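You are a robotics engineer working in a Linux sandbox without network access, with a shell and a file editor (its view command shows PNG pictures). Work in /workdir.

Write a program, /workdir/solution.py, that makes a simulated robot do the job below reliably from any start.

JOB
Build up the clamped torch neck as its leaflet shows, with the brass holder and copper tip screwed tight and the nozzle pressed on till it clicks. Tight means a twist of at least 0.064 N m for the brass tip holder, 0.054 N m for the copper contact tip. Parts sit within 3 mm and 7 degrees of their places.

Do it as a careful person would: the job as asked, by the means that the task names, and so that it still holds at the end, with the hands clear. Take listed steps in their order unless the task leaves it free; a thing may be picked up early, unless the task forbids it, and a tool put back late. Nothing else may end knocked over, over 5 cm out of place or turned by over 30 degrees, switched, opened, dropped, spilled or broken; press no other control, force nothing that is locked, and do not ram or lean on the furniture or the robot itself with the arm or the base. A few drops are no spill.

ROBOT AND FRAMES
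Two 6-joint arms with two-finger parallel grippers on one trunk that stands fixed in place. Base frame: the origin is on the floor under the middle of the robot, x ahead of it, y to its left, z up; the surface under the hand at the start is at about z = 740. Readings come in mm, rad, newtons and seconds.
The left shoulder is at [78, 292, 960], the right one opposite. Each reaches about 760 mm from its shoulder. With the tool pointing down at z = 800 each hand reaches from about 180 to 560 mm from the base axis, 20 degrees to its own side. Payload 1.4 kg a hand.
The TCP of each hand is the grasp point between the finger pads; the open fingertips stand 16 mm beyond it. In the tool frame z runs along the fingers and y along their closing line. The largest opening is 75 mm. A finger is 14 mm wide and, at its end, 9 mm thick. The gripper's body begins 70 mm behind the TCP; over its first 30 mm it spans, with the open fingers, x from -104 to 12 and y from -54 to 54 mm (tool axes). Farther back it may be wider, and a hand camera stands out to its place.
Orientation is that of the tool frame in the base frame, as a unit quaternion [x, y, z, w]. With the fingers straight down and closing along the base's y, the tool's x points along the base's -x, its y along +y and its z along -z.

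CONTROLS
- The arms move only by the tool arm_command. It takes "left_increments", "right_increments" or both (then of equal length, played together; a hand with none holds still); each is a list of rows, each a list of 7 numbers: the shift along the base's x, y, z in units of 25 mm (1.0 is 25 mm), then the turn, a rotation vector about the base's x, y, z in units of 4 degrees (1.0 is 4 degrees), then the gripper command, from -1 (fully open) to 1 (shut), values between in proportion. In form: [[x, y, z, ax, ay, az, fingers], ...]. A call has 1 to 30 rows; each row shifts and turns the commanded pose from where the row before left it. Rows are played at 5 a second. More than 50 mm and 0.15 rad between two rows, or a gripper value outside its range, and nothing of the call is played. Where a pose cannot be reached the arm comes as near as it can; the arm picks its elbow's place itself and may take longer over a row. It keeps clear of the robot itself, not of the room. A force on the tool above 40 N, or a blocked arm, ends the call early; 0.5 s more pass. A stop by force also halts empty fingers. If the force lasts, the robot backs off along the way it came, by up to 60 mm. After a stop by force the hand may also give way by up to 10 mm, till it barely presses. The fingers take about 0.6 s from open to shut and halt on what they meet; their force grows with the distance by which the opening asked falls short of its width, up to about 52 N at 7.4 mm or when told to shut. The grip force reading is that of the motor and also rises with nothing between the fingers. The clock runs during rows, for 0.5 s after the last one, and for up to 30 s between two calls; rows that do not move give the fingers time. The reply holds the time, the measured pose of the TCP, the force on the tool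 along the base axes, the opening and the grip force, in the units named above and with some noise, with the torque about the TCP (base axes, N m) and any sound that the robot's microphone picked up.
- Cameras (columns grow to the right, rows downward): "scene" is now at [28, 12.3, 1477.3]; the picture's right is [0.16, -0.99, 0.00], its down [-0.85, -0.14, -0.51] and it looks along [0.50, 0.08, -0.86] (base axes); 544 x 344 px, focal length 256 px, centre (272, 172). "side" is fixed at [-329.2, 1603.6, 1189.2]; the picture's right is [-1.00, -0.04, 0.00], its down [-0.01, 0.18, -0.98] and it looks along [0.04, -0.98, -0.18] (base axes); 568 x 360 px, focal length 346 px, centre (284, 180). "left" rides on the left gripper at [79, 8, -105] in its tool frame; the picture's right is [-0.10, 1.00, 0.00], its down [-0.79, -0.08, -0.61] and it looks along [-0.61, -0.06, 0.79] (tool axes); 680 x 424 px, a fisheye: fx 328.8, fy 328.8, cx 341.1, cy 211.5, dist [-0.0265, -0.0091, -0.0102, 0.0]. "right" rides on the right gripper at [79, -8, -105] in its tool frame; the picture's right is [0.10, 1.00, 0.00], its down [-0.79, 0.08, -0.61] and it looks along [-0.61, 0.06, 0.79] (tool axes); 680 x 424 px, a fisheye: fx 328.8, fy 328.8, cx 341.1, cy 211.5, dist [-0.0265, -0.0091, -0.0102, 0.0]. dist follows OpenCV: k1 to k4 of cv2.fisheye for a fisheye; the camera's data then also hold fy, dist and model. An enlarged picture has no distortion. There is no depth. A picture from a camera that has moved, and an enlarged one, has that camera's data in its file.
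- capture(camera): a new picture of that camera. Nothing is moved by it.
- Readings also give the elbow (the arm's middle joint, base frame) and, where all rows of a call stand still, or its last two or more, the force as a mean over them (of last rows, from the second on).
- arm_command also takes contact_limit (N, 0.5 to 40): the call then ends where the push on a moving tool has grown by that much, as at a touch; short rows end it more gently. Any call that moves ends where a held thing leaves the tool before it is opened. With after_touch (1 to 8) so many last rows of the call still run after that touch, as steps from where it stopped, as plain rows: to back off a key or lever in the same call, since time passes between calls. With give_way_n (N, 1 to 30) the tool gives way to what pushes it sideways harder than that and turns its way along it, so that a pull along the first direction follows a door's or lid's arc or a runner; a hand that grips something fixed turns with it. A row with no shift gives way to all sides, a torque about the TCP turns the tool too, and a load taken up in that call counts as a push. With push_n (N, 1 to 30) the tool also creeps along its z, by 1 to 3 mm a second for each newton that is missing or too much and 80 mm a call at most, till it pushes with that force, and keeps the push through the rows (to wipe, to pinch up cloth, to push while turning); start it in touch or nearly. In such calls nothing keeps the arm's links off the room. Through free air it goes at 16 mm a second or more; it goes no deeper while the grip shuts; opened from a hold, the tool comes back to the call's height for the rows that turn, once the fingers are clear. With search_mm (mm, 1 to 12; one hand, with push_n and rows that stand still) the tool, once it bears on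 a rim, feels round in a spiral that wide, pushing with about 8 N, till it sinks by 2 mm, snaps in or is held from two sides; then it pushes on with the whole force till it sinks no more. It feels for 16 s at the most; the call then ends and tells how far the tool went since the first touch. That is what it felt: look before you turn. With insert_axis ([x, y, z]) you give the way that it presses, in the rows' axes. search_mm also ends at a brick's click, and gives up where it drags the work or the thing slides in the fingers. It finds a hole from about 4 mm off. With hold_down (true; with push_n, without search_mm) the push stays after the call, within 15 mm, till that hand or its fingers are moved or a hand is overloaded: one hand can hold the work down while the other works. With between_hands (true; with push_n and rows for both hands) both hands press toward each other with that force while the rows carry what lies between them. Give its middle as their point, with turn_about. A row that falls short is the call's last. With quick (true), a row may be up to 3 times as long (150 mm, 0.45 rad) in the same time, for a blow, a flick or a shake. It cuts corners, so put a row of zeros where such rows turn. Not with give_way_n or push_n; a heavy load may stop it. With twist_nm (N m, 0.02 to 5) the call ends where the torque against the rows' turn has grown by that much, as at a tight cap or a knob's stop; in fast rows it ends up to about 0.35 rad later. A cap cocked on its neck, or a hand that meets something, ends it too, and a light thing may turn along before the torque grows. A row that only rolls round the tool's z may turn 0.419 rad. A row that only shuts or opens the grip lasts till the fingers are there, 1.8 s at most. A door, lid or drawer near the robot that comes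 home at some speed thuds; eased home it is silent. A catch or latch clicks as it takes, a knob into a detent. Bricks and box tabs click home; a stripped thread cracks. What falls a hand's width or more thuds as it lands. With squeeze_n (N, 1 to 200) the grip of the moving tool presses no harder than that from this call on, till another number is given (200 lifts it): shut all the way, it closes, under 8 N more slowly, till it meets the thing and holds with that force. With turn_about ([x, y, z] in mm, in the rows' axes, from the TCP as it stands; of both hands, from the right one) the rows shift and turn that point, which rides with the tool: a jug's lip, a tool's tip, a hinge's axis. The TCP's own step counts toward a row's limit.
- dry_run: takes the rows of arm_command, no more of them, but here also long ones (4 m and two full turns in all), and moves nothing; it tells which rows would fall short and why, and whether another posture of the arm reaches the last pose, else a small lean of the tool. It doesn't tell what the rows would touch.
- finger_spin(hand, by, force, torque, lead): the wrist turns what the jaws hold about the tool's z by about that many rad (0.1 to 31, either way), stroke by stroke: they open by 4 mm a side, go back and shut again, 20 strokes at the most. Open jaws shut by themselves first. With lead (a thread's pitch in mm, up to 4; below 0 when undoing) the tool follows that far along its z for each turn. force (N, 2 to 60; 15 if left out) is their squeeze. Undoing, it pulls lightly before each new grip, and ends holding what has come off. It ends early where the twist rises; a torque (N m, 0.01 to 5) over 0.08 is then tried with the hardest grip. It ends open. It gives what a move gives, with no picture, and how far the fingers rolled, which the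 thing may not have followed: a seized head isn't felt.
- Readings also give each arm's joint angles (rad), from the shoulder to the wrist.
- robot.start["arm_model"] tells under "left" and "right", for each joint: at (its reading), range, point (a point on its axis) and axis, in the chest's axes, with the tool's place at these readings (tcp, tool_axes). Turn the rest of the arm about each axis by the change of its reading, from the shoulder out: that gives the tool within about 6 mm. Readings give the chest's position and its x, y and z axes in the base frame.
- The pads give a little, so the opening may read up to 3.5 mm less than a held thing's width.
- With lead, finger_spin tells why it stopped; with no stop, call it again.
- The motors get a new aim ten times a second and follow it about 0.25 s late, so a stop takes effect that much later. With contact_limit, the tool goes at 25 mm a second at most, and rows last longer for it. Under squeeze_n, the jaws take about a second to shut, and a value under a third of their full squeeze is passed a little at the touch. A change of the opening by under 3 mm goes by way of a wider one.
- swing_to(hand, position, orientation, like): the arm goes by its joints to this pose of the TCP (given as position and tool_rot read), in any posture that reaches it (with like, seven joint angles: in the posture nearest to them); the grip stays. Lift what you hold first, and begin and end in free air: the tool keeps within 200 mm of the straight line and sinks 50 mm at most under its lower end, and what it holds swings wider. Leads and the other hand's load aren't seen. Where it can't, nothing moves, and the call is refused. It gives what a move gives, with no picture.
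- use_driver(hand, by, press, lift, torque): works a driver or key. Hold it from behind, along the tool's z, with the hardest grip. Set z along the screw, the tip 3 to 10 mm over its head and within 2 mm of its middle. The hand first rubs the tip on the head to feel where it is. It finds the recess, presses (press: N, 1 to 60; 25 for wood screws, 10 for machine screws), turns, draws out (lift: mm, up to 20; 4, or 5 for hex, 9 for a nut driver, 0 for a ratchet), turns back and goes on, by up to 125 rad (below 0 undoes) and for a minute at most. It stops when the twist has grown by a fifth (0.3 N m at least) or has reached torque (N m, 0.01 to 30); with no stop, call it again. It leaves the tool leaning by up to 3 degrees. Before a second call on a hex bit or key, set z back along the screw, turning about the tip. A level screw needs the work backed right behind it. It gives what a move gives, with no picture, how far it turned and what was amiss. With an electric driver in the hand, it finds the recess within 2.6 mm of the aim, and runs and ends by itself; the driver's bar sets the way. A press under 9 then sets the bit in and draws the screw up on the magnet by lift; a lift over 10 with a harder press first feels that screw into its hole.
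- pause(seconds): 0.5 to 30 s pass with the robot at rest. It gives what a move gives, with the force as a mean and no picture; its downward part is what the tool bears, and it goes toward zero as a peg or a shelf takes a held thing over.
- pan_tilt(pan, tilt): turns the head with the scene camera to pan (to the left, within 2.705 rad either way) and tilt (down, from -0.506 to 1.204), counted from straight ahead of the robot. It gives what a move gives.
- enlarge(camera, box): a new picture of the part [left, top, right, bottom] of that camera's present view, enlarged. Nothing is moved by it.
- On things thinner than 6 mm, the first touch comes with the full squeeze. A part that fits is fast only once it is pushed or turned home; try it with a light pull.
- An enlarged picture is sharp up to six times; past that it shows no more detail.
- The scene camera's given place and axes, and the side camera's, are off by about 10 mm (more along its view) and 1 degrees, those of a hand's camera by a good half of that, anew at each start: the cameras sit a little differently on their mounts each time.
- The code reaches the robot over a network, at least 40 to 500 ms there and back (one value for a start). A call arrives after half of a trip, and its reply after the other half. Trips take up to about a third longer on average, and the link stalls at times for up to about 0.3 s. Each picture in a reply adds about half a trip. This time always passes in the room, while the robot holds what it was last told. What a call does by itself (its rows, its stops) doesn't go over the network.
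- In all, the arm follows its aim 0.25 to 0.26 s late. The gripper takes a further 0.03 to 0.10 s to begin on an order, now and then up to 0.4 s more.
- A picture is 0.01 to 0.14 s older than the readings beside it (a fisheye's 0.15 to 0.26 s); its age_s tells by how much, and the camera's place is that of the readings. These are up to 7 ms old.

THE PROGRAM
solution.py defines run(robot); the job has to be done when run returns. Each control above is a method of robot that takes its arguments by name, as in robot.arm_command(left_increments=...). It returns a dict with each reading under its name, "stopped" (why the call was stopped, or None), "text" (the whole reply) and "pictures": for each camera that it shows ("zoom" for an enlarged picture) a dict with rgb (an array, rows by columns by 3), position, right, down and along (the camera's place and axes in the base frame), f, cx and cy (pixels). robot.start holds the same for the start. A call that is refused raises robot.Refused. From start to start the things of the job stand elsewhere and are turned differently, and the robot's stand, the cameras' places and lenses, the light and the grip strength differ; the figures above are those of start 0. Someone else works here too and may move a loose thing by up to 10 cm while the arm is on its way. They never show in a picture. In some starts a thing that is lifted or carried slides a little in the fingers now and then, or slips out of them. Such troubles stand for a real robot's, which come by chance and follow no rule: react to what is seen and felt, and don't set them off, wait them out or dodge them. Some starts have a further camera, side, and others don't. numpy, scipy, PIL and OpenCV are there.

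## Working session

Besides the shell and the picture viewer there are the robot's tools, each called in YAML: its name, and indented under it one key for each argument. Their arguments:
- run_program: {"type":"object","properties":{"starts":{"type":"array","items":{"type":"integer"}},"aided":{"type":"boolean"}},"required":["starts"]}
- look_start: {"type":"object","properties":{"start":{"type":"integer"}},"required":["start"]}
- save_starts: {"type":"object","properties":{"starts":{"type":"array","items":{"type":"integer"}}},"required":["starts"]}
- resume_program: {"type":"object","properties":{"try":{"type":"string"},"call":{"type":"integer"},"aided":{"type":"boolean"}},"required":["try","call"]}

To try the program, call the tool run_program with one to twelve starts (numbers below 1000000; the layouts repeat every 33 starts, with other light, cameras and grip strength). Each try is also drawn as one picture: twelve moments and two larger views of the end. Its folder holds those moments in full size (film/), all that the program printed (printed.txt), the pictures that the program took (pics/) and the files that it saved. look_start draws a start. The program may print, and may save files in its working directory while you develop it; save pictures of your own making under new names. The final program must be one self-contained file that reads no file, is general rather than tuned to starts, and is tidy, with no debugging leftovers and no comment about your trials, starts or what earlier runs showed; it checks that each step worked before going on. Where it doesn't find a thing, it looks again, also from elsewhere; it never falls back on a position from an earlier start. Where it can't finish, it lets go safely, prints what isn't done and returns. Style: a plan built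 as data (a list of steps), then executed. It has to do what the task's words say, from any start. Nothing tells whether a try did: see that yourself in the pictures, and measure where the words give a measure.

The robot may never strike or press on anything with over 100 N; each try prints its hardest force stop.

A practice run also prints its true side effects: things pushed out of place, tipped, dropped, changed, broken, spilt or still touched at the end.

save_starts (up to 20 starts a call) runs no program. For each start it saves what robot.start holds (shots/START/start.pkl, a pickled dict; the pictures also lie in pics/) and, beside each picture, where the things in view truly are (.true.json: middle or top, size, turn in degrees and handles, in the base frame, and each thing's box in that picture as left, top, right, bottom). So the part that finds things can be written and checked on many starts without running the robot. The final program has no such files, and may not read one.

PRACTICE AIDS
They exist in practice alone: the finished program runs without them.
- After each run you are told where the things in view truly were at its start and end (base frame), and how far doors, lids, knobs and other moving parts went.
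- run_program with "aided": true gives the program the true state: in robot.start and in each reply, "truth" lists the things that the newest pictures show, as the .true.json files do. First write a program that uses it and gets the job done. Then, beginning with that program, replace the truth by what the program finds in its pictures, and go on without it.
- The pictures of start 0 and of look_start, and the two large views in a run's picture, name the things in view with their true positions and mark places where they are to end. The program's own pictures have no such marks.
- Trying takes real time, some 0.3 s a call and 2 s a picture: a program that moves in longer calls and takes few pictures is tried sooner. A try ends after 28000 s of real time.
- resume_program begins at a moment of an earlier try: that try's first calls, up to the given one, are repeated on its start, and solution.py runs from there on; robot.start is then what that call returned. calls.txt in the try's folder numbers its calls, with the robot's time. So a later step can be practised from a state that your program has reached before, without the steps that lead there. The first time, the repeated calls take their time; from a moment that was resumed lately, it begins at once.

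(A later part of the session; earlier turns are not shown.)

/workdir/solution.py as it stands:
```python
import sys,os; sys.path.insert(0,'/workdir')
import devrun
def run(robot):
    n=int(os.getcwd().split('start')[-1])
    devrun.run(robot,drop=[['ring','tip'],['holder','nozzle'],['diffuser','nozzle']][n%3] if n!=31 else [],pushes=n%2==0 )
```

```bash
cd /workdir; ls; wc -l src/*; cat mk.sh
```

```text
__pycache__
benches.pkl
cal.py
dbg.py
dev.py
dev.sol
devrun.py
ed.py
exp.py
heads.pkl
ims.py
kin.py
last.sh
lg.sh
lib.py
m31.pkl
mk.sh
mont.py
neckfits.pkl
o1.txt
o2.txt
old
pics
poses.pkl
prof
runs
shapefit.py
shots
solution.py
src
st.py
start0
stress.sol
t1.py
t10.py
t11.py
t12.py
t13.py
t14.py
t15.py
t16.py
t17.py
t18.py
t19.py
t2.py
t20.py
t21.py
t22.py
t23.py
t24.py
t25.py
t26.py
t27.py
t28.py
t3.py
t4.py
t5.py
t6.py
t7.py
t8.new
t8.out
t8.py
t9.py
v
v.sh
vis.py
   111 src/a_geometry.py
   189 src/b_shapes.py
   157 src/c_vision.py
    90 src/d_kinematics.py
   209 src/e_bench.py
   299 src/f_arm.py
   161 src/g_calibrate.py
   116 src/h_survey.py
    95 src/i_finder.py
   244 src/j_grasp.py
   252 src/k_work.py
   179 src/l_job.py
  2102 total
#!/bin/bash
# lib.py = all sources; "mk.sh final" also makes it the solution
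cd /workdir && cat src/*.py > lib.py && python -m py_compile lib.py && { [ "$1" = final ] && cp lib.py solution.py; true; }
```

```bash
cd /workdir; cat src/a_geometry.py src/b_shapes.py src/c_vision.py
```

```text
"""Builds up the clamped torch neck: insulator ring, tip holder, gas diffuser, contact tip and nozzle.

The head camera finds the neck and the parts by fitting their outlines. Each arm learns its own errors from looks at
the neck, measures how a part lies in its fingers, and feels it into place. The steps are listed in PLAN, at the end.
"""
import math
from contextlib import suppress
from dataclasses import dataclass, field
from itertools import product

import cv2
import numpy as np
from scipy.spatial import cKDTree

UP = np.array([0.0, 0.0, 1.0])
DEG = np.pi / 180


# ---------------------------------------------------------------- geometry (mm, rad; poses are 4 x 4)

def unit(v):
    v = np.asarray(v, float)
    return v / np.linalg.norm(v, axis=-1, keepdims=True)


def rotation(vector):
    x, y, z = map(float, vector)
    angle = math.hypot(x, y, z) or 1.0
    s, c = math.sin(angle) / angle, 2 * (math.sin(angle / 2) / angle) ** 2
    return np.array([[1 - c * (y * y + z * z), c * x * y - s * z, c * x * z + s * y],
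                     [c * x * y + s * z, 1 - c * (x * x + z * z), c * y * z - s * x],
                     [c * x * z - s * y, c * y * z + s * x, 1 - c * (x * x + y * y)]])


def rotvec(R):
    half = np.array([R[2, 1] - R[1, 2], R[0, 2] - R[2, 0], R[1, 0] - R[0, 1]]) / 2
    if np.trace(R) > 2.99:
        return half * (1 + half @ half / 6)
    return cv2.Rodrigues(np.ascontiguousarray(R))[0].ravel()


def swing(a, b):
    """The shortest rotation that takes direction a to direction b."""
    axis = np.cross(a, b)
    if np.linalg.norm(axis) < 1e-9:
        return np.eye(3) if np.dot(a, b) > 0 else rotation(np.pi * unit(np.cross(a, [1, 2, 3])))
    return rotation(unit(axis) * np.arctan2(np.linalg.norm(axis), np.dot(a, b)))


def frame(p=(0, 0, 0), R=None):
    T = np.eye(4)
    T[:3, 3] = p
    if R is not None:
        T[:3, :3] = R
    return T


def spun(angle, p=(0, 0, 0)):
    return frame(p, rotation(angle * UP))


def inverse(T):
    return frame(-T[:3, 3] @ T[:3, :3], T[:3, :3].T)


def carry(T, points):
    return np.asarray(points, float) @ T[:3, :3].T + T[:3, 3]


def nudged(T, step):
    """T shifted by step[:3] and turned about its own origin by the rotation vector step[3:]."""
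    return frame(T[:3, 3] + step[:3], rotation(step[3:]) @ T[:3, :3])


def difference(T, start):
    """The step that nudges start into T."""
    return np.r_[T[:3, 3] - start[:3, 3], rotvec(T[:3, :3] @ start[:3, :3].T)]


def turned(T, angle, centre, axis=UP):
    R = rotation(np.asarray(axis) * angle)
    return frame(centre - R @ centre, R) @ T


def raised(T, height):
    return frame(height * UP) @ T


def backed(T, distance):
    return T @ frame(-distance * UP)


def spread(shift, turn):
    """The covariance of a pose from standard deviations in mm and degrees."""
    return np.diag(np.r_[np.broadcast_to(shift, 3), np.broadcast_to(turn, 3) * DEG] ** 2)


def tilt_of(T):
    return np.arccos(np.clip(T[2, 2], -1, 1))


def angle_between(A, B):
    return np.arccos(np.clip(((A[:3, :3] * B[:3, :3]).sum() - 1) / 2, -1, 1))


def heading(v):
    return np.arctan2(v[1], v[0])


def wrapped(angle, period=2 * np.pi):
    return (angle + period / 2) % period - period / 2


# ---------------------------------------------------------------- shapes, with the edges a camera sees of them

def segments(pairs, step, trim=0.7):
    """Points along straight edges, and the edges' directions."""
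    points, directions = [np.zeros((0, 3))], [np.zeros((0, 3))]
    for a, b in pairs:
        a, b = np.asarray(a, float), np.asarray(b, float)
        length = np.linalg.norm(b - a)
        count = max(2, int(length / step))
        points.append(a + np.linspace(trim, length - trim, count)[:, None] * (b - a) / length)
        directions.append(np.tile((b - a) / length, (count, 1)))
    return np.vstack(points), np.vstack(directions)


def circle(r, z, step):
    count = max(16, int(2 * np.pi * r / step))
    angle = np.arange(count) * 2 * np.pi / count
    out = np.c_[np.cos(angle), np.sin(angle), np.zeros(count)]
    return out * r + z * UP, np.cross(UP, out), out


def joined(edge_sets):
    return tuple(np.vstack(column) for column in zip(*edge_sets))


def behind_convex(points, eye, normals, limits):
    """Which points are hidden by the convex solid normals . x <= limits."""
    room, rate = limits - points @ normals.T, (eye - points) @ normals.T
    at = room / np.where(abs(rate) < 1e-9, 1e-9, rate)
    enter = np.where(rate < 0, at, 0).max(1)
    return np.maximum(enter, 0) < np.where(rate >= 0, at, 1).min(1)


class Lathe:
    """A turned solid: the (r, z) corners of its section, anticlockwise, and the rims that show as lines."""
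    GRID = 0.05

    def __init__(self, section, rims=(), bevels=()):
        self.section, self.rims, self.bevels = np.array(section, float), rims, bevels
        self.low = self.section[:, 1].min() - 1
        cells = np.round((self.section - [0, self.low]) / self.GRID).astype(np.int32)
        solid = cv2.fillPoly(np.zeros(cells.max(0)[::-1] + 20, np.uint8), [cells], 1)
        self.solid = cv2.erode(solid, np.ones((5, 5), np.uint8)).astype(bool)

    def hides(self, points, eye):
        along = points[:, None] + np.geomspace(0.3, 90, 48)[:, None] * unit(eye - points)[:, None]
        row = np.clip((along[..., 2] - self.low) / self.GRID, 0, self.solid.shape[0] - 1).astype(int)
        column = np.minimum(np.hypot(along[..., 0], along[..., 1]) / self.GRID, self.solid.shape[1] - 1)
        return self.solid[row, column.astype(int)].any(1)

    def edges(self, eye, step):
        sides = np.roll(self.section, -1, 0) - self.section
        found, flanks = [], []
        for k, (r, z) in enumerate(self.section):
            dr, dz = sides[k]
            if r > 0:
                points, directions, out = circle(r, z, step)
                facing = [((out * s[1] - UP * s[0]) * (eye - points)).sum(1) > 0 for s in (sides[k - 1], sides[k])]
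                convex = sides[k - 1, 0] * dz > sides[k - 1, 1] * dr
                keep = ((facing[0] != facing[1]) & convex) | ((r, z) in self.rims)
                if (r, z) in self.bevels:
                    keep |= (eye[2] - z) * (z - self.section[:, 1].mean()) > 0
                found.append((points[keep], directions[keep]))
            cosine = (r + (eye[2] - z) * dr / dz) / max(np.hypot(*eye[:2]), 1e-6) if dz > 2 else 1
            if abs(cosine) < 0.98:
                for angle in heading(eye) + np.arccos(cosine) * np.array([-1, 1]):
                    out = np.array([np.cos(angle), np.sin(angle), 0])
                    flanks.append((out * r + UP * z, out * (r + dr) + UP * (z + dz)))
        points, directions = joined(found + [segments(flanks, step, 0.4)])
        seen = ~self.hides(points, eye)
        return points[seen], directions[seen]


class Prism:
    """A bar along z whose sides stand at even angles, this far from its axis; the first one faces x."""

    def __init__(self, sides, length, bore=None, stride=1):
        self.length, self.bore, self.stride, self.count = length, bore, stride, len(sides)
        angle = np.arange(self.count) * 2 * np.pi / self.count
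        self.faces = np.vstack([np.c_[np.cos(angle), np.sin(angle), 0 * angle], UP, -UP])
        self.limits = np.r_[sides, length, 0]
        meeting = [[k, (k + 1) % self.count, -1] for k in range(self.count)]
        self.corners = np.array([np.linalg.solve(self.faces[three], self.limits[three] - 0.07) for three in meeting])

    def hides(self, points, eye):
        return behind_convex(points, eye, self.faces, self.limits - 0.1)

    def edges(self, eye, step):
        *facing, top, bottom = self.faces @ eye > self.limits
        low, high, sides = self.corners, self.corners + (self.length - 0.15) * UP, range(self.count)
        pairs = [(low[k - 1], high[k - 1]) for k in sides if facing[k - 1] or facing[k]]
        pairs += [(high[k - 1], high[k]) for k in sides if facing[k] or top]
        pairs += [(low[k - 1], low[k]) for k in sides if facing[k] or bottom]
        holes = [circle(self.bore, z, step)[:2] for z, seen in ((self.length, top), (0, bottom)) if seen and self.bore]
        return joined([segments(pairs, step * self.stride)] + holes)


def tube(outer, bore, length, bevel):
    rims = [(r, z) for r in (outer, bore) for z in (bevel, length - bevel)]
    return Lathe([(bore + bevel, 0), (outer - bevel, 0), (outer, bevel), (outer, length - bevel),
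                  (outer - bevel, length), (bore + bevel, length), (bore, length - bevel), (bore, bevel)], bevels=rims)


class Fingers:
    """The two fingertips in the tool frame, at a given opening."""
    OUTER = (((7, 2.97, 15), (7, 7.82, -12)), ((7, 8.9, -14), (7, 16.36, -32)), ((6.5, 0.3, 16), (6.5, 2.3, 16)))
    INNER = (((6, 0, 16), (-4, 0, 16)), ((-6, -0.11, 14.5), (-30, 0.94, -9)))
    FACES = np.array([[0, -1, 0], [1, 0, 0], [0, 0, 1], [-0.7, 0, 0.71], [0, 0.96, 0.27], [0, 0, -1]])
    LIMITS = np.array([0.3, 7.8, 16.8, 15.4, 7.8, 70])

    def __init__(self, gap):
        self.half = np.array([0, gap / 2, 0])

    def hides(self, points, eye):
        return np.any([behind_convex(points * side - self.half, eye * side - self.half, self.FACES, self.LIMITS)
                       for side in ([1, 1, 1], [1, -1, 1])], 0)

    def edges(self, eye, step):
        pairs = []
        for side in (1, -1):
            lines = self.OUTER + (self.INNER if side * eye[1] < self.half[1] - 3 else ())
            pairs += [(np.array(line) + self.half) * [1, side, 1] for line in lines]
        return segments(pairs, step, 0.4)


class Plate:
    """The clamp's black foot with its white label, in the frame of the neck's top face."""
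    CENTRE, HALF, THICK = np.array([0, -70, -143.8]), np.array([34.55, 94.6]), 7.4
    LABEL, BOLT = np.array([[-33, -51], [-20.25, -51], [-20.25, 51], [-33, 51]]), np.array([25, 84, THICK])
    BODY = (((0, -50, -79), (0, -132, -117), 24), ((0, -50, -79), (0, 0, -52), 12),
            ((0, -100, -135), (0, -100, -115), 20))     # the torch's handle and its post, as rods
    WITH_NECK = BODY + (((0, 0, -52), (0, 0, 0), 15),)

    def hides(self, points, eye, rods=BODY):
        hidden = np.zeros(len(points), bool)
        sight = unit(eye - points)[:, None]
        for a, b, radius in rods:
            to_axis = np.linspace(a, b, 14)[None] - points[:, None]
            ahead = np.maximum((to_axis * sight).sum(-1, keepdims=True), 0)
            hidden |= (np.linalg.norm(to_axis - ahead * sight, axis=-1) < radius).any(1)
        return hidden

    def edges(self, eye, step):
        corners = np.c_[self.HALF * [[-1, -1], [1, -1], [1, 1], [-1, 1]], np.zeros(4)] + self.CENTRE
        label = np.c_[self.LABEL, np.full(4, self.THICK)] + self.CENTRE
        pairs = [(label[k - 1], label[k]) for k in range(4)]
        for k in range(4):
            facing = np.cross(corners[k] - corners[k - 1], UP) @ (eye - corners[k]) > 0
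            lift = UP * (0.35 if facing else self.THICK - 0.35)
            pairs.append((corners[k - 1] + lift, corners[k] + lift))
        points, directions = segments(pairs, 3 * step, 1.5)
        seen = ~self.hides(points, eye, self.WITH_NECK)
        return points[seen], directions[seen]


class Stack:
    """Shapes fixed to one another, as (shape, pose); only the edges of the first few may count."""

    def __init__(self, members, shown=None):
        self.members, self.shown = [(shape, pose, inverse(pose)) for shape, pose in members], shown

    def hides(self, points, eye, skip=None):
        return np.any([shape.hides(carry(back, points), carry(back, eye)) & (shape is not skip)
                       for shape, _, back in self.members], 0)

    def edges(self, eye, step):
        found = []
        for shape, pose, back in self.members[:self.shown]:
            points, directions = shape.edges(carry(back, eye), step)
            points, directions = carry(pose, points), directions @ pose[:3, :3].T
            seen = ~self.hides(points, eye, shape) if len(self.members) > 1 else slice(None)
            found.append((points[seen], directions[seen]))
        return joined(found)


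PLATE = Plate()
BOARD = Prism([160, 28, 160, 28], 12, stride=4)
STAND = Prism([122, 440, 122, 440], 64)
NECK = Lathe([(0, -37.4), (12.87, -37.4), (13.45, -36.82), (13.45, -28.68), (12.87, -28.1), (9.8, -28.1), (9.8, -9.93),
              (9.95, -9.92), (9.95, -7.45), (9.8, -7.44), (9.8, -1.22), (8.58, 0), (2.7, 0), (2.7, 6.4), (2.08, 7.85),
              (0, 7.85)], [(9.8, -28.1), (9.95, -9.92), (9.95, -7.45)])
RING = tube(14.6, 10.43, 11.9, 0.56)
HOLDER = Prism([6] * 6, 26, bore=3.38)
DIFFUSER = tube(9.78, 7.45, 24, 0.52)
TIP = Lathe([(0, 0), (2, 0), (2.87, 1.35), (2.87, 8.1), (4.95, 8.1), (4.95, 26), (3.15, 33.3), (2.55, 34), (0, 34)])
NOZZLE = Lathe([(10.6, 0), (12.8, 0), (13.5, 0.7), (13.5, 5.4), (13.6, 5.5), (13.6, 15.5), (13.5, 15.6), (13.5, 54),
                (10.2, 76), (7.9, 76), (10.6, 54)], [(13.6, 5.5), (13.6, 15.5), (10.2, 76), (7.9, 76)])


# ---------------------------------------------------------------- fitting shapes to pictures

def camera_pose(picture):
    u, _, vt = np.linalg.svd(np.array([picture["right"], picture["down"], picture["along"]], float).T)
    return frame(picture["position"], u @ vt)


class View:
    """An undistorted picture, the pose of its camera, and the things in it that may hide others."""

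    def __init__(self, picture, pose, blockers=(), shrink=3):
        self.rgb, self.pose, self.blockers, self.shrink = np.asarray(picture["rgb"]), pose, list(blockers), shrink
        self.f, self.centre = picture["f"], np.array([picture["cx"], picture["cy"]]) - 0.5
        smooth = cv2.GaussianBlur(self.rgb.astype(np.float32), (0, 0), 1.0)
        self.level = cv2.GaussianBlur(smooth.mean(-1), (0, 0), 3) + 25
        self.gradient = [cv2.Sobel(smooth, -1, 1 - k, k) / 8 for k in (0, 1)]
        self.small = cv2.resize(self.rgb.astype(np.float32), None, fx=1 / shrink, fy=1 / shrink,
                                interpolation=cv2.INTER_AREA)
        gx, gy = (cv2.Sobel(np.log(self.small + 25), -1, 1 - k, k) / 8 for k in (0, 1))
        xx, yy, xy = (gx * gx).sum(-1), (gy * gy).sum(-1), (gx * gy).sum(-1)
        self.field = (np.dstack([xx - yy, 2 * xy]) / (xx + yy + 0.02 ** 2)[..., None]).astype(np.float32)

    @property
    def eye(self):
        return self.pose[:3, 3]

    def project(self, points):
        local = (points - self.eye) @ self.pose[:3, :3]
        return self.centre + self.f * local[..., :2] / local[..., 2:]

    def ray(self, pixels):
        flat = (np.asarray(pixels, float) - self.centre) / self.f
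        return unit(np.concatenate([flat, np.ones(flat.shape[:-1] + (1,))], -1) @ self.pose[:3, :3].T)

    def shows(self, pixels, border=4):
        return ((pixels > border) & (pixels < np.array(self.rgb.shape[1::-1]) - border)).all(-1)

    def outline(self, shape, pose, step=0.6, whole=False, hidden=False):
        """The visible edge points of a shape: in space, in the picture, and their normals in the picture."""
        points, directions = shape.edges(carry(inverse(pose), self.eye), step)
        points, directions = carry(pose, points), directions @ pose[:3, :3].T
        keep = np.ones(len(points), bool) if whole else self.shows(self.project(points))
        for blocker, place in self.blockers:
            if blocker is not shape and not hidden:
                back = inverse(place)
                keep &= ~blocker.hides(carry(back, points), carry(back, self.eye))
        points, directions = points[keep], directions[keep]
        pixels = self.project(points)
        along = unit(self.project(points + 0.01 * directions) - pixels)
        return points, pixels, along[:, ::-1] * [-1, 1]

    def edges_near(self, pixels, normals, reach, most=5):
        """The picture's edges along each point's normal: their distances, and how clear they are (0 to 1)."""
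        offsets = np.arange(-reach - 0.5, reach + 0.51, 0.5)
        across = 0
        for aside in (-1.5, 0, 1.5):
            at = pixels[:, None] + offsets[:, None] * normals[:, None] + aside * (normals[:, ::-1] * [1, -1])[:, None]
            across = across + sum(cv2.remap(self.gradient[k], at.astype(np.float32), None, cv2.INTER_LINEAR)
                                  * normals[:, k, None, None] for k in (0, 1)) / 3
        strength = np.linalg.norm(across, axis=-1)
        left, middle, right = strength[:, :-2], strength[:, 1:-1], strength[:, 2:]
        level = cv2.remap(self.level, at.astype(np.float32), None, cv2.INTER_LINEAR, borderValue=255)
        peaks = middle * ((middle >= left) & (middle > right)) / level[:, 1:-1]
        between = 0.5 * (left - right) / np.minimum(left - 2 * middle + right, -1e-9)
        distance, clarity = offsets[1:-1] + 0.5 * np.clip(between, -1, 1), np.clip((peaks - 0.006) / 0.02, 0, 1)
        best = np.argsort(-peaks, axis=1)[:, :most]
        return np.take_along_axis(distance, best, 1), np.take_along_axis(clarity, best, 1)


class Fit:
    """The pose at which shapes lie best on the edges in some views, given a prior pose and its covariance."""
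    PIXEL_ERROR = 2.5
    THOROUGH, QUICK = ((14, 160), (9, 160), (4, 30), (2.5, 1)), ((12, 40), (5, 10))

    def __init__(self, pairs, prior, covariance, start=None, rounds=THOROUGH):
        self.prior, self.stiffness = prior, np.linalg.inv(covariance)
        self.pose, self.score, self.count = prior if start is None else start, 0.0, 0
        self.information, self.random = np.zeros((6, 6)), np.random.default_rng(0)
        for reach, tries in rounds:
            found = [self.measure(view, shape, reach) for view, shape in pairs]
            found = [edges for edges in found if edges is not None]
            if sum(len(edges[0]) for edges in found) < 12:
                self.score = 0.0
                return
            self.improve(*(np.concatenate(column) for column in zip(*found)), reach, tries)

    def measure(self, view, shape, reach):
        points, pixels, normals = view.outline(shape, self.pose)
        if len(points):
            motions = list(np.eye(3)) + [np.cross(axis, points - self.pose[:3, 3]) for axis in np.eye(3)]
            slopes = [((view.project(points + 1e-4 * m) - pixels) * normals).sum(1) * 1e4 for m in motions]
            return np.array(slopes).T, *view.edges_near(pixels, normals, reach), self.crowd(view, points, pixels)

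    @staticmethod
    def crowd(view, points, pixels):
        """How many edge points share each one's spot in the picture; together they count as one."""
        spot = 0.3 * view.f / np.linalg.norm(points[0] - view.eye)
        return cKDTree(pixels).query_ball_point(pixels, spot, return_length=True)

    def improve(self, slopes, distance, clarity, crowd, reach, tries):
        """Pulls many scattered poses to the edges nearest them, and keeps the one that ends best."""
        self.count, stride = len(slopes), -(-len(slopes) // 160) if tries > 1 else 1
        slopes, distance, clarity, crowd = (column[::stride] for column in (slopes, distance, clarity, crowd))
        to_prior, worth = difference(self.prior, self.pose), stride / self.PIXEL_ERROR ** 2
        scatter = np.linalg.inv(slopes.T @ slopes / len(slopes) * (5 / reach) ** 2 + self.stiffness)
        steps = self.random.normal(size=(tries, 6)) @ np.linalg.cholesky(scatter).T
        steps *= np.linspace(0, 1.3, tries)[:, None]
        products = (slopes[:, :, None] * slopes[:, None]).reshape(-1, 36)
        for width in np.geomspace(0.3 * reach + 0.5, 0.9, 8):
            miss = (distance.T[:, None] - steps @ slopes.T).astype(np.float32)
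            trust = clarity.T[:, None].astype(np.float32) / (1 + (miss / np.float32(width)) ** 2) ** 2
            trust *= trust.max(0) / (trust.sum(0) + 1e-6) * worth
            information = (trust.sum(0) @ products).reshape(-1, 6, 6)
            pull = (trust * miss).sum(0) @ slopes + (to_prior - steps) @ self.stiffness
            steps = steps + np.linalg.solve(information + self.stiffness, pull[..., None])[..., 0]
        miss = distance.T[:, None] - steps @ slopes.T
        agreement = (clarity.T[:, None] * np.exp(-(miss / 1.2) ** 2)).max(0).sum(1)
        best = np.argmax(agreement * worth - 0.5 * (((steps - to_prior) @ self.stiffness) * (steps - to_prior)).sum(1))
        self.pose, self.information = nudged(self.pose, steps[best]), information[best]
        self.score = float(np.average((clarity.T * (abs(miss[:, best]) < 1.2)).max(0), weights=1 / crowd))


def candidates(view, shape, poses, radius):
    """Slides the outline of each pose over the picture; gives (match, moved pose), the best first."""
    found = []
    for pose in poses:
        distance = np.linalg.norm(pose[:3, 3] - view.eye)
        margin = int(radius * view.f / distance / view.shrink) + 1
        _, pixels, normals = view.outline(shape, pose, 1.0, whole=True, hidden=radius > 10)
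        if len(pixels) < 12:
            continue
        cells = np.round((pixels + 0.5) / view.shrink - 0.5).astype(int)
        low, size = cells.min(0), np.ptp(cells, axis=0) + 1
        if size.max() > 600:
            continue
        template = np.zeros((size[1], size[0], 2), np.float32)
        np.add.at(template, tuple((cells - low).T[::-1]),
                  np.c_[normals[:, 0] ** 2 - normals[:, 1] ** 2, 2 * normals[:, 0] * normals[:, 1]])
        window = cv2.warpAffine(view.field, np.c_[np.eye(2), margin - low], tuple(int(n) for n in size + 2 * margin))
        _, match, _, place = cv2.minMaxLoc(cv2.matchTemplate(window, template, cv2.TM_CCORR) / len(pixels))
        sight = view.ray(view.project(pose[:3, 3]) + (np.array(place) - margin) * view.shrink)
        found.append((match, frame(view.eye + sight * distance, pose[:3, :3])))
    return sorted(found, key=lambda item: -item[0])


def locate(view, shape, prior, covariance, radius, attitudes=(np.eye(3),)):
    """Finds a shape that may be off its prior pose by up to radius, and fits it."""
    sight = prior[:3, 3] - view.eye
    steps = int(radius / (0.025 * np.linalg.norm(sight)) + 0.8)
    poses = [frame(view.eye + sight * 1.025 ** k, prior[:3, :3] @ R)
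             for k in range(-steps, steps + 1) for R in attitudes]
    starts = [pose for _, pose in candidates(view, shape, poses, radius)[:4]] or [prior]
    fits = [Fit([(view, shape)], frame(prior[:3, 3], pose[:3, :3]), covariance, pose, Fit.QUICK) for pose in starts]
    best = max(fits, key=lambda fit: fit.score)
    return Fit([(view, shape)], best.prior, covariance, best.pose)
```

```bash
cd /workdir; cat src/d_kinematics.py src/e_bench.py
```

```text
# ---------------------------------------------------------------- the arms' kinematics

LIMITS = np.array([[-2.583, 3.019], [-1.535, 2.059], [0.035, 3.054], [-1.535, 1.535], [0.035, 3.106], [-2.059, 2.059]])
LINKS = np.array([[20, 0, 0], [0, 0, 264], [245, 0, 60], [0, 0, -74], [0, 0, 0], [-44, 0, -166.3]])
HOME = np.array([0, 0, 90, 90, 90, 0]) * DEG
STRAIGHT_ELBOW = np.arctan2(60, 245)
FINGERS_DOWN = np.diag([-1.0, 1.0, -1.0])
SHOULDER_PLAY = 0.12 * DEG
STIFFNESS = np.array([360e3, 360e3, 360e3, 18e3, 11e3, 9e3])    # N mm for a radian


def leaning(yaw, lean):
    """Fingers pointing down and, by lean, towards the heading yaw; the closing line is level."""
    return rotation(yaw * UP) @ rotation([0, -lean, 0]) @ FINGERS_DOWN


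class Chain:
    """One arm's links, each with a small unknown shift and turn that is learnt from looks at the neck."""

    def __init__(self, side):
        self.sign = 1 if side == "right" else -1
        self.shoulder = np.array([60, -300.0 * self.sign, 960])
        self.axes = np.array([[0, 0, 1], [0, 1, 0], [0, 1, 0], [0, 1, 0], [-1, 0, 0], [0, 0, -1]], float)
        self.axes[[0, 4, 5]] *= self.sign
        self.errors = np.zeros((7, 6))
        self.doubt = np.tile([5, 5, 5, 0.5 * DEG, 0.5 * DEG, 0.5 * DEG], (7, 1))
        self.doubt[:6, 3:] += 2.5 * DEG * abs(self.axes)
        self.doubt[0, :3], self.doubt[6] = 20, [8, 8, 8, DEG, DEG, DEG]

    def frames(self, q, errors=None):
        """The frame before each joint, and last the tool frame."""
        p, R, frames = self.shoulder, np.eye(3), []
        for k in range(7):
            if errors is not None:
                p, R = p + R @ errors[k, :3], R @ rotation(errors[k, 3:])
            frames.append(frame(p, R if k < 6 else R @ FINGERS_DOWN))
            if k < 6:
                R = R @ rotation(self.axes[k] * (q[k] - HOME[k]))
                p = p + R @ LINKS[k]
        return frames

    def correction(self, q, slack=0.0):
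        """What takes a pose as the motors read it to where it truly is."""
        true_q = q - [SHOULDER_PLAY * slack, 0, 0, 0, 0, 0]
        return self.frames(true_q, self.errors)[6] @ inverse(self.frames(q)[6])

    def slopes(self, q, point):
        """How a pose at point, riding on the tool, moves with each link error."""
        frames, columns = self.frames(q, self.errors), []
        frames[6] = frames[6] @ frame(R=FINGERS_DOWN)
        for T in frames:
            R = T[:3, :3]
            columns.append(np.block([[R, np.cross(R.T, point - T[:3, 3]).T], [np.zeros((3, 3)), R]]))
        return np.hstack(columns)

    def give(self, q, force):
        """How far the joints yield to a force on the tool."""
        *frames, tool = self.frames(q)
        torques = [T[:3, :3] @ axis @ np.cross(tool[:3, 3] - T[:3, 3], force) for T, axis in zip(frames, self.axes)]
        return np.array(torques) / STIFFNESS

    def joints(self, T):
        """The joint angles for a pose as the motors read it; beyond reach the elbow's angle falls below straight."""
        wrist = carry(T, [-44, 0, -166.3]) - self.shoulder
        back = rotation(-heading(wrist) * UP)
        hand = back @ T[:3, :3] @ FINGERS_DOWN
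        pitch, roll = np.arctan2(hand[0, 2], hand[2, 2]), np.arcsin(np.clip(-hand[1, 2], -1, 1))
        spin = heading((rotation([-roll, 0, 0]) @ rotation([0, -pitch, 0]) @ hand)[:, 0])
        out, up = np.hypot(*wrist[:2]) - 20 + 74 * np.sin(pitch), wrist[2] + 74 * np.cos(pitch)
        span, upper, fore = np.hypot(out, up), LINKS[1, 2], np.linalg.norm(LINKS[2])
        cosine = (span ** 2 + upper ** 2 - fore ** 2) / (2 * span * upper)
        lift = np.arctan2(out, up) - np.arccos(np.clip(cosine, -1, 1))
        droop = STRAIGHT_ELBOW - np.arctan2(up - upper * np.cos(lift), out - upper * np.sin(lift))
        elbow = droop - lift + np.pi / 2 - max(0, span - upper - fore) / 100
        return np.array([self.sign * heading(wrist), lift, elbow, pitch - droop + np.pi / 2,
                         np.pi / 2 - self.sign * roll, -self.sign * spin])

    def solve(self, T, slack=0.0, rounds=4):
        """The joint angles and the motors' pose that put the tool truly at T."""
        aim = T
        for _ in range(rounds):
            aim = inverse(self.correction(self.joints(aim), slack)) @ T
        return self.joints(aim), aim


def headroom(q):
    """How far the joints are from their stops, and the elbow from straight, in rad."""
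    return min((q - LIMITS[:, 0]).min(), (LIMITS[:, 1] - q).min(), (q[2] - STRAIGHT_ELBOW - 0.2) / 2)


# ---------------------------------------------------------------- the parts, the bench, and what to keep clear of

TABLE, NECK_HEIGHT = 740.0, 143.0
FINGER_SPHERES = 64     # how many of a hand's spheres come before those of its body


class Trouble(Exception):
    """A step did not work out."""


class NoWay(Trouble):
    """An arm cannot get there; it has not moved."""


def lying(towards, tilt=np.pi / 2):
    """The attitude of a part that is tipped over towards a heading."""
    return rotation(towards * UP) @ rotation([0, tilt, 0])


@dataclass(eq=False)
class Part:
    """A part of the torch. Its frame sits in the middle of its foot, with z along its axis."""
    name: str
    shape: object
    width: float
    length: float
    band: tuple         # the stretch of its length that has the full width
    low: float          # how far over its foot the fingertips grip it best
    tint: tuple         # log(red / green) and log(green / blue) against the table's grey
    reversible: bool    # whether it looks the same with either end down
    mouth: float        # where its foot meets what it goes on; this and the next are heights over the neck's top face
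    loose: float        # where it comes to rest by its own weight
    seat: float         # where it ends
    way: tuple          # how its foot goes on, as (mm forwards, mm over the mouth, degrees leaning back)
    pose: np.ndarray = None     # where it was last seen; None while it is held or lost
    lifted: bool = False
    mounted: bool = False
    end_known: bool = False     # whether it has turned out that only this end of it will do as its foot
    tried: list = field(default_factory=list)   # hand poses with which it has been fetched
    letdowns: list = field(default_factory=list)    # places where it seemed to be but could not be had

    @property
    def radius(self):
        return self.width / 2 / (np.cos(30 * DEG) if self.shape is HOLDER else 1)

    def span(self, hold):
        """The least and the most that it measures between the fingers, with this pose in their frame."""
        return (self.length, self.length) if abs(hold[1, 2]) > 0.7 else (self.width, 2 * self.radius)

    def middle(self, pose):
        return carry(pose, [0, 0, self.length / 2])

    def about(self, middle, R):
        """The pose with this middle and attitude."""
        return frame(middle - R[:, 2] * self.length / 2, R)

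    def end_for_end(self, pose):
        return pose @ frame(self.length * UP, FINGERS_DOWN)

    def lose(self):
        self.letdowns.append(self.middle(self.pose))
        self.pose = None

    def ends(self, pose):
        return carry(pose, [[0, 0, 0], [0, 0, self.length]])

    def skin(self, depth=0.0):
        """Points just under the outer surface."""
        rim = circle(1, 0, 1)[2] * (self.width / 2 - depth)
        return np.vstack([rim + z * UP for z in np.linspace(self.band[0] + depth, self.band[1] - depth, 4)])

    def spheres(self):
        size = min(self.radius, self.length / 2, 6.0)
        rim = circle(1, 0, 1)[2][::2] * (self.radius - size)
        heights = np.linspace(size, self.length - size, int(self.length / 10) + 2)
        return np.array([np.r_[p + z * UP, size] for z in heights for p in rim])

    def depth(self, R):
        """How far its lowest point is below its middle, in this attitude."""
        return -((np.vstack([self.skin(), self.ends(frame())]) - self.length / 2 * UP) @ R[2]).min()

    def level(self, R):
        """The attitude made exactly upright, or exactly lying with x downwards, if it nearly is."""
        axis = R[:, 2]
        if abs(axis[2]) < 0.1:
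            return lying(heading(axis))
        return swing(axis, np.sign(axis[2]) * UP) @ R if abs(axis[2]) > 0.99 else R

    def spins(self):
        """Turns about its axis that change its outline."""
        return [rotation(a * DEG * UP) for a in ((0, 20, -20) if self.shape is HOLDER else (0,))]

    def attitudes(self, tilt):
        """The ways in which it can rest with its axis at this angle from upright."""
        if tilt in (0, 180):
            return [rotation([tilt * DEG, 0, 0]) @ R for R in self.spins()]
        headings = range(0, 180 if tilt == 90 and self.reversible else 360, 15 if tilt == 90 else 24)
        return [lying(a * DEG, tilt * DEG) for a in headings]


def hand_spheres(gap, sign):
    """Spheres (x, y, z, radius) that fill the fingers, the gripper's body and its camera, in the tool frame."""
    spheres = []
    for z, r in zip((14.5, 11, 7, 2, -4, -12, -22, -34, -47, -60), (1.6, 2, 2.4, 2.9, 3.4, 4.3, 6.2, 8.5, 11, 13)):
        far = -88 if z == -60 else 1.03 * z - 21.5 + 1.4 * r
        spheres += [(x, side * (gap / 2 + r), z, r) for x in np.linspace(7 - r, far, 4) for side in (1, -1)]
    spheres += [(x, y, z, 19) for x in np.linspace(-88, -4, 5) for y in np.linspace(-38, 38, 4) for z in (-86, -112)]
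    spheres += [(84, -8 * sign, -112, 24), (55, -4 * sign, -122, 18), (25, 0, -125, 22), (-44, 0, -160, 48)]
    return np.array(spheres, float)


def placed(spheres, pose):
    return np.c_[carry(pose, spheres[:, :3]), spheres[:, 3]]


def outside(beyond):
    return np.linalg.norm(np.maximum(beyond, 0), axis=1) + np.minimum(beyond.max(1), 0)


def to_box(points, middle, half):
    return outside(abs(points - middle) - half)


def to_cylinder(points, radius, low, high):
    x, y, z = points.T
    return outside(np.c_[np.hypot(x, y) - radius, np.maximum(low - z, z - high)])


def to_rod(points, a, b, radius):
    a, along = np.array(a), np.subtract(b, a)
    nearest = a + np.clip((points - a) @ along / (along @ along), 0, 1)[:, None] * along
    return np.linalg.norm(points - nearest, axis=1) - radius


class Bench:
    """What is known of the bench: the neck's frame (x towards the leaflet), the peg board and the parts."""
    PEGS = ((-125, 8.7, 26), (0, 8.5, 18), (60, 6, 20), (125, 2.7, 18))
    ROBOT_STAND = frame([50, 0, 798])
    LEADS = ((-120, -700, -143), (125, 394, 22))

    def __init__(self, parts):
        self.parts, self.neck, self.board = parts, None, None

    @property
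    def top(self):
        return self.neck[:3, 3]

    @property
    def summit(self):
        """How high the neck's stud, or the highest part on it, stands over its top face."""
        return max([8.0] + [part.loose + part.length for part in self.parts if part.mounted])

    def spots(self, xs, ys):
        """Points on the table, from distances behind the neck and to its left."""
        return carry(self.neck, [[x, y, -NECK_HEIGHT] for x in xs for y in ys])

    def stack(self, shown=None):
        """The neck with the parts that are on it."""
        return Stack([(NECK, frame())] + [(part.shape, inverse(self.neck) @ part.pose)
                                          for part in self.parts if part.mounted], shown)

    def scenery(self, neck=True):
        """Everything known that can hide something, as (shape, pose)."""
        things = [(PLATE, self.neck), (NECK, self.neck)] * neck + [(BOARD, self.board)]
        things += [(part.shape, part.pose) for part in self.parts if neck or not part.mounted]
        return [thing for thing in things if thing[1] is not None]

    def hidden(self, part, pose, eye):
        """The share of a part that other things hide from an eye."""
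        things = Stack(self.scenery() + [(STAND, self.ROBOT_STAND)])
        return things.hides(carry(pose, part.skin(1.0)[::3]), eye, skip=part.shape).mean()

    def floor(self, point, R):
        """The height of what a part stands on that has its middle over this point; a leaning one reaches the table."""
        if 0.1 < abs(R[2, 2]) < 0.97:
            return TABLE
        if self.board is not None and (abs(carry(inverse(self.board), point)[:2]) < BOARD.limits[:2]).all():
            return TABLE + BOARD.length
        return TABLE + Plate.THICK * (abs(carry(inverse(self.neck), point) - Plate.CENTRE)[:2] < Plate.HALF).all()

    def distances(self, points, ignore=()):
        """The distance of each point from the nearest solid thing other than the table."""
        local = carry(inverse(self.neck), points)
        found = [to_box(points, carry(self.ROBOT_STAND, STAND.length / 2 * UP), STAND.limits[[0, 1, 4]] / [1, 1, 2]),
                 to_box(local, *self.LEADS), to_box(local, Plate.CENTRE, np.r_[Plate.HALF, Plate.THICK]),
                 to_cylinder(abs(local - Plate.CENTRE) - Plate.BOLT, 4.6, 0, 3.5)]
        found += [to_rod(local, *rod) for rod in Plate.BODY]
        if NECK not in ignore:
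            found += [to_cylinder(local, r, -52, top) for r, top in ((13.5, -28), (10, 0), (3, 8))]
        if self.board is not None:
            local = carry(inverse(self.board), points)
            found.append(to_box(local, 0, BOARD.limits[[0, 1, 4]]))
            found += [to_cylinder(local - [x, 0, 0], r, 0, top) for x, r, top in self.PEGS]
        found += [to_cylinder(carry(inverse(part.pose), points), part.radius, 0, part.length)
                  for part in self.parts if part.pose is not None and part.shape not in ignore]
        return np.min(found, 0) - 0.8

    def clearance(self, spheres, ignore=()):
        return (np.minimum(self.distances(spheres[:, :3], ignore), spheres[:, 2] - TABLE) - spheres[:, 3]).min()

    def intrusion(self, spheres):
        """How deep spheres reach into the bench's back row, where the leaflet and the welding sets stand."""
        x, y, z = carry(inverse(self.neck), spheres[:, :3]).T
        height, r = z + NECK_HEIGHT, spheres[:, 3]
        leaflet = np.min([x - 35 - 0.45 * height, 275 - height, 240 - y], 0) + r
        welders = np.min([x - 20, -240 - y, 320 - height], 0) + r
        return max(0.0, leaflet.max(), welders.max())
```

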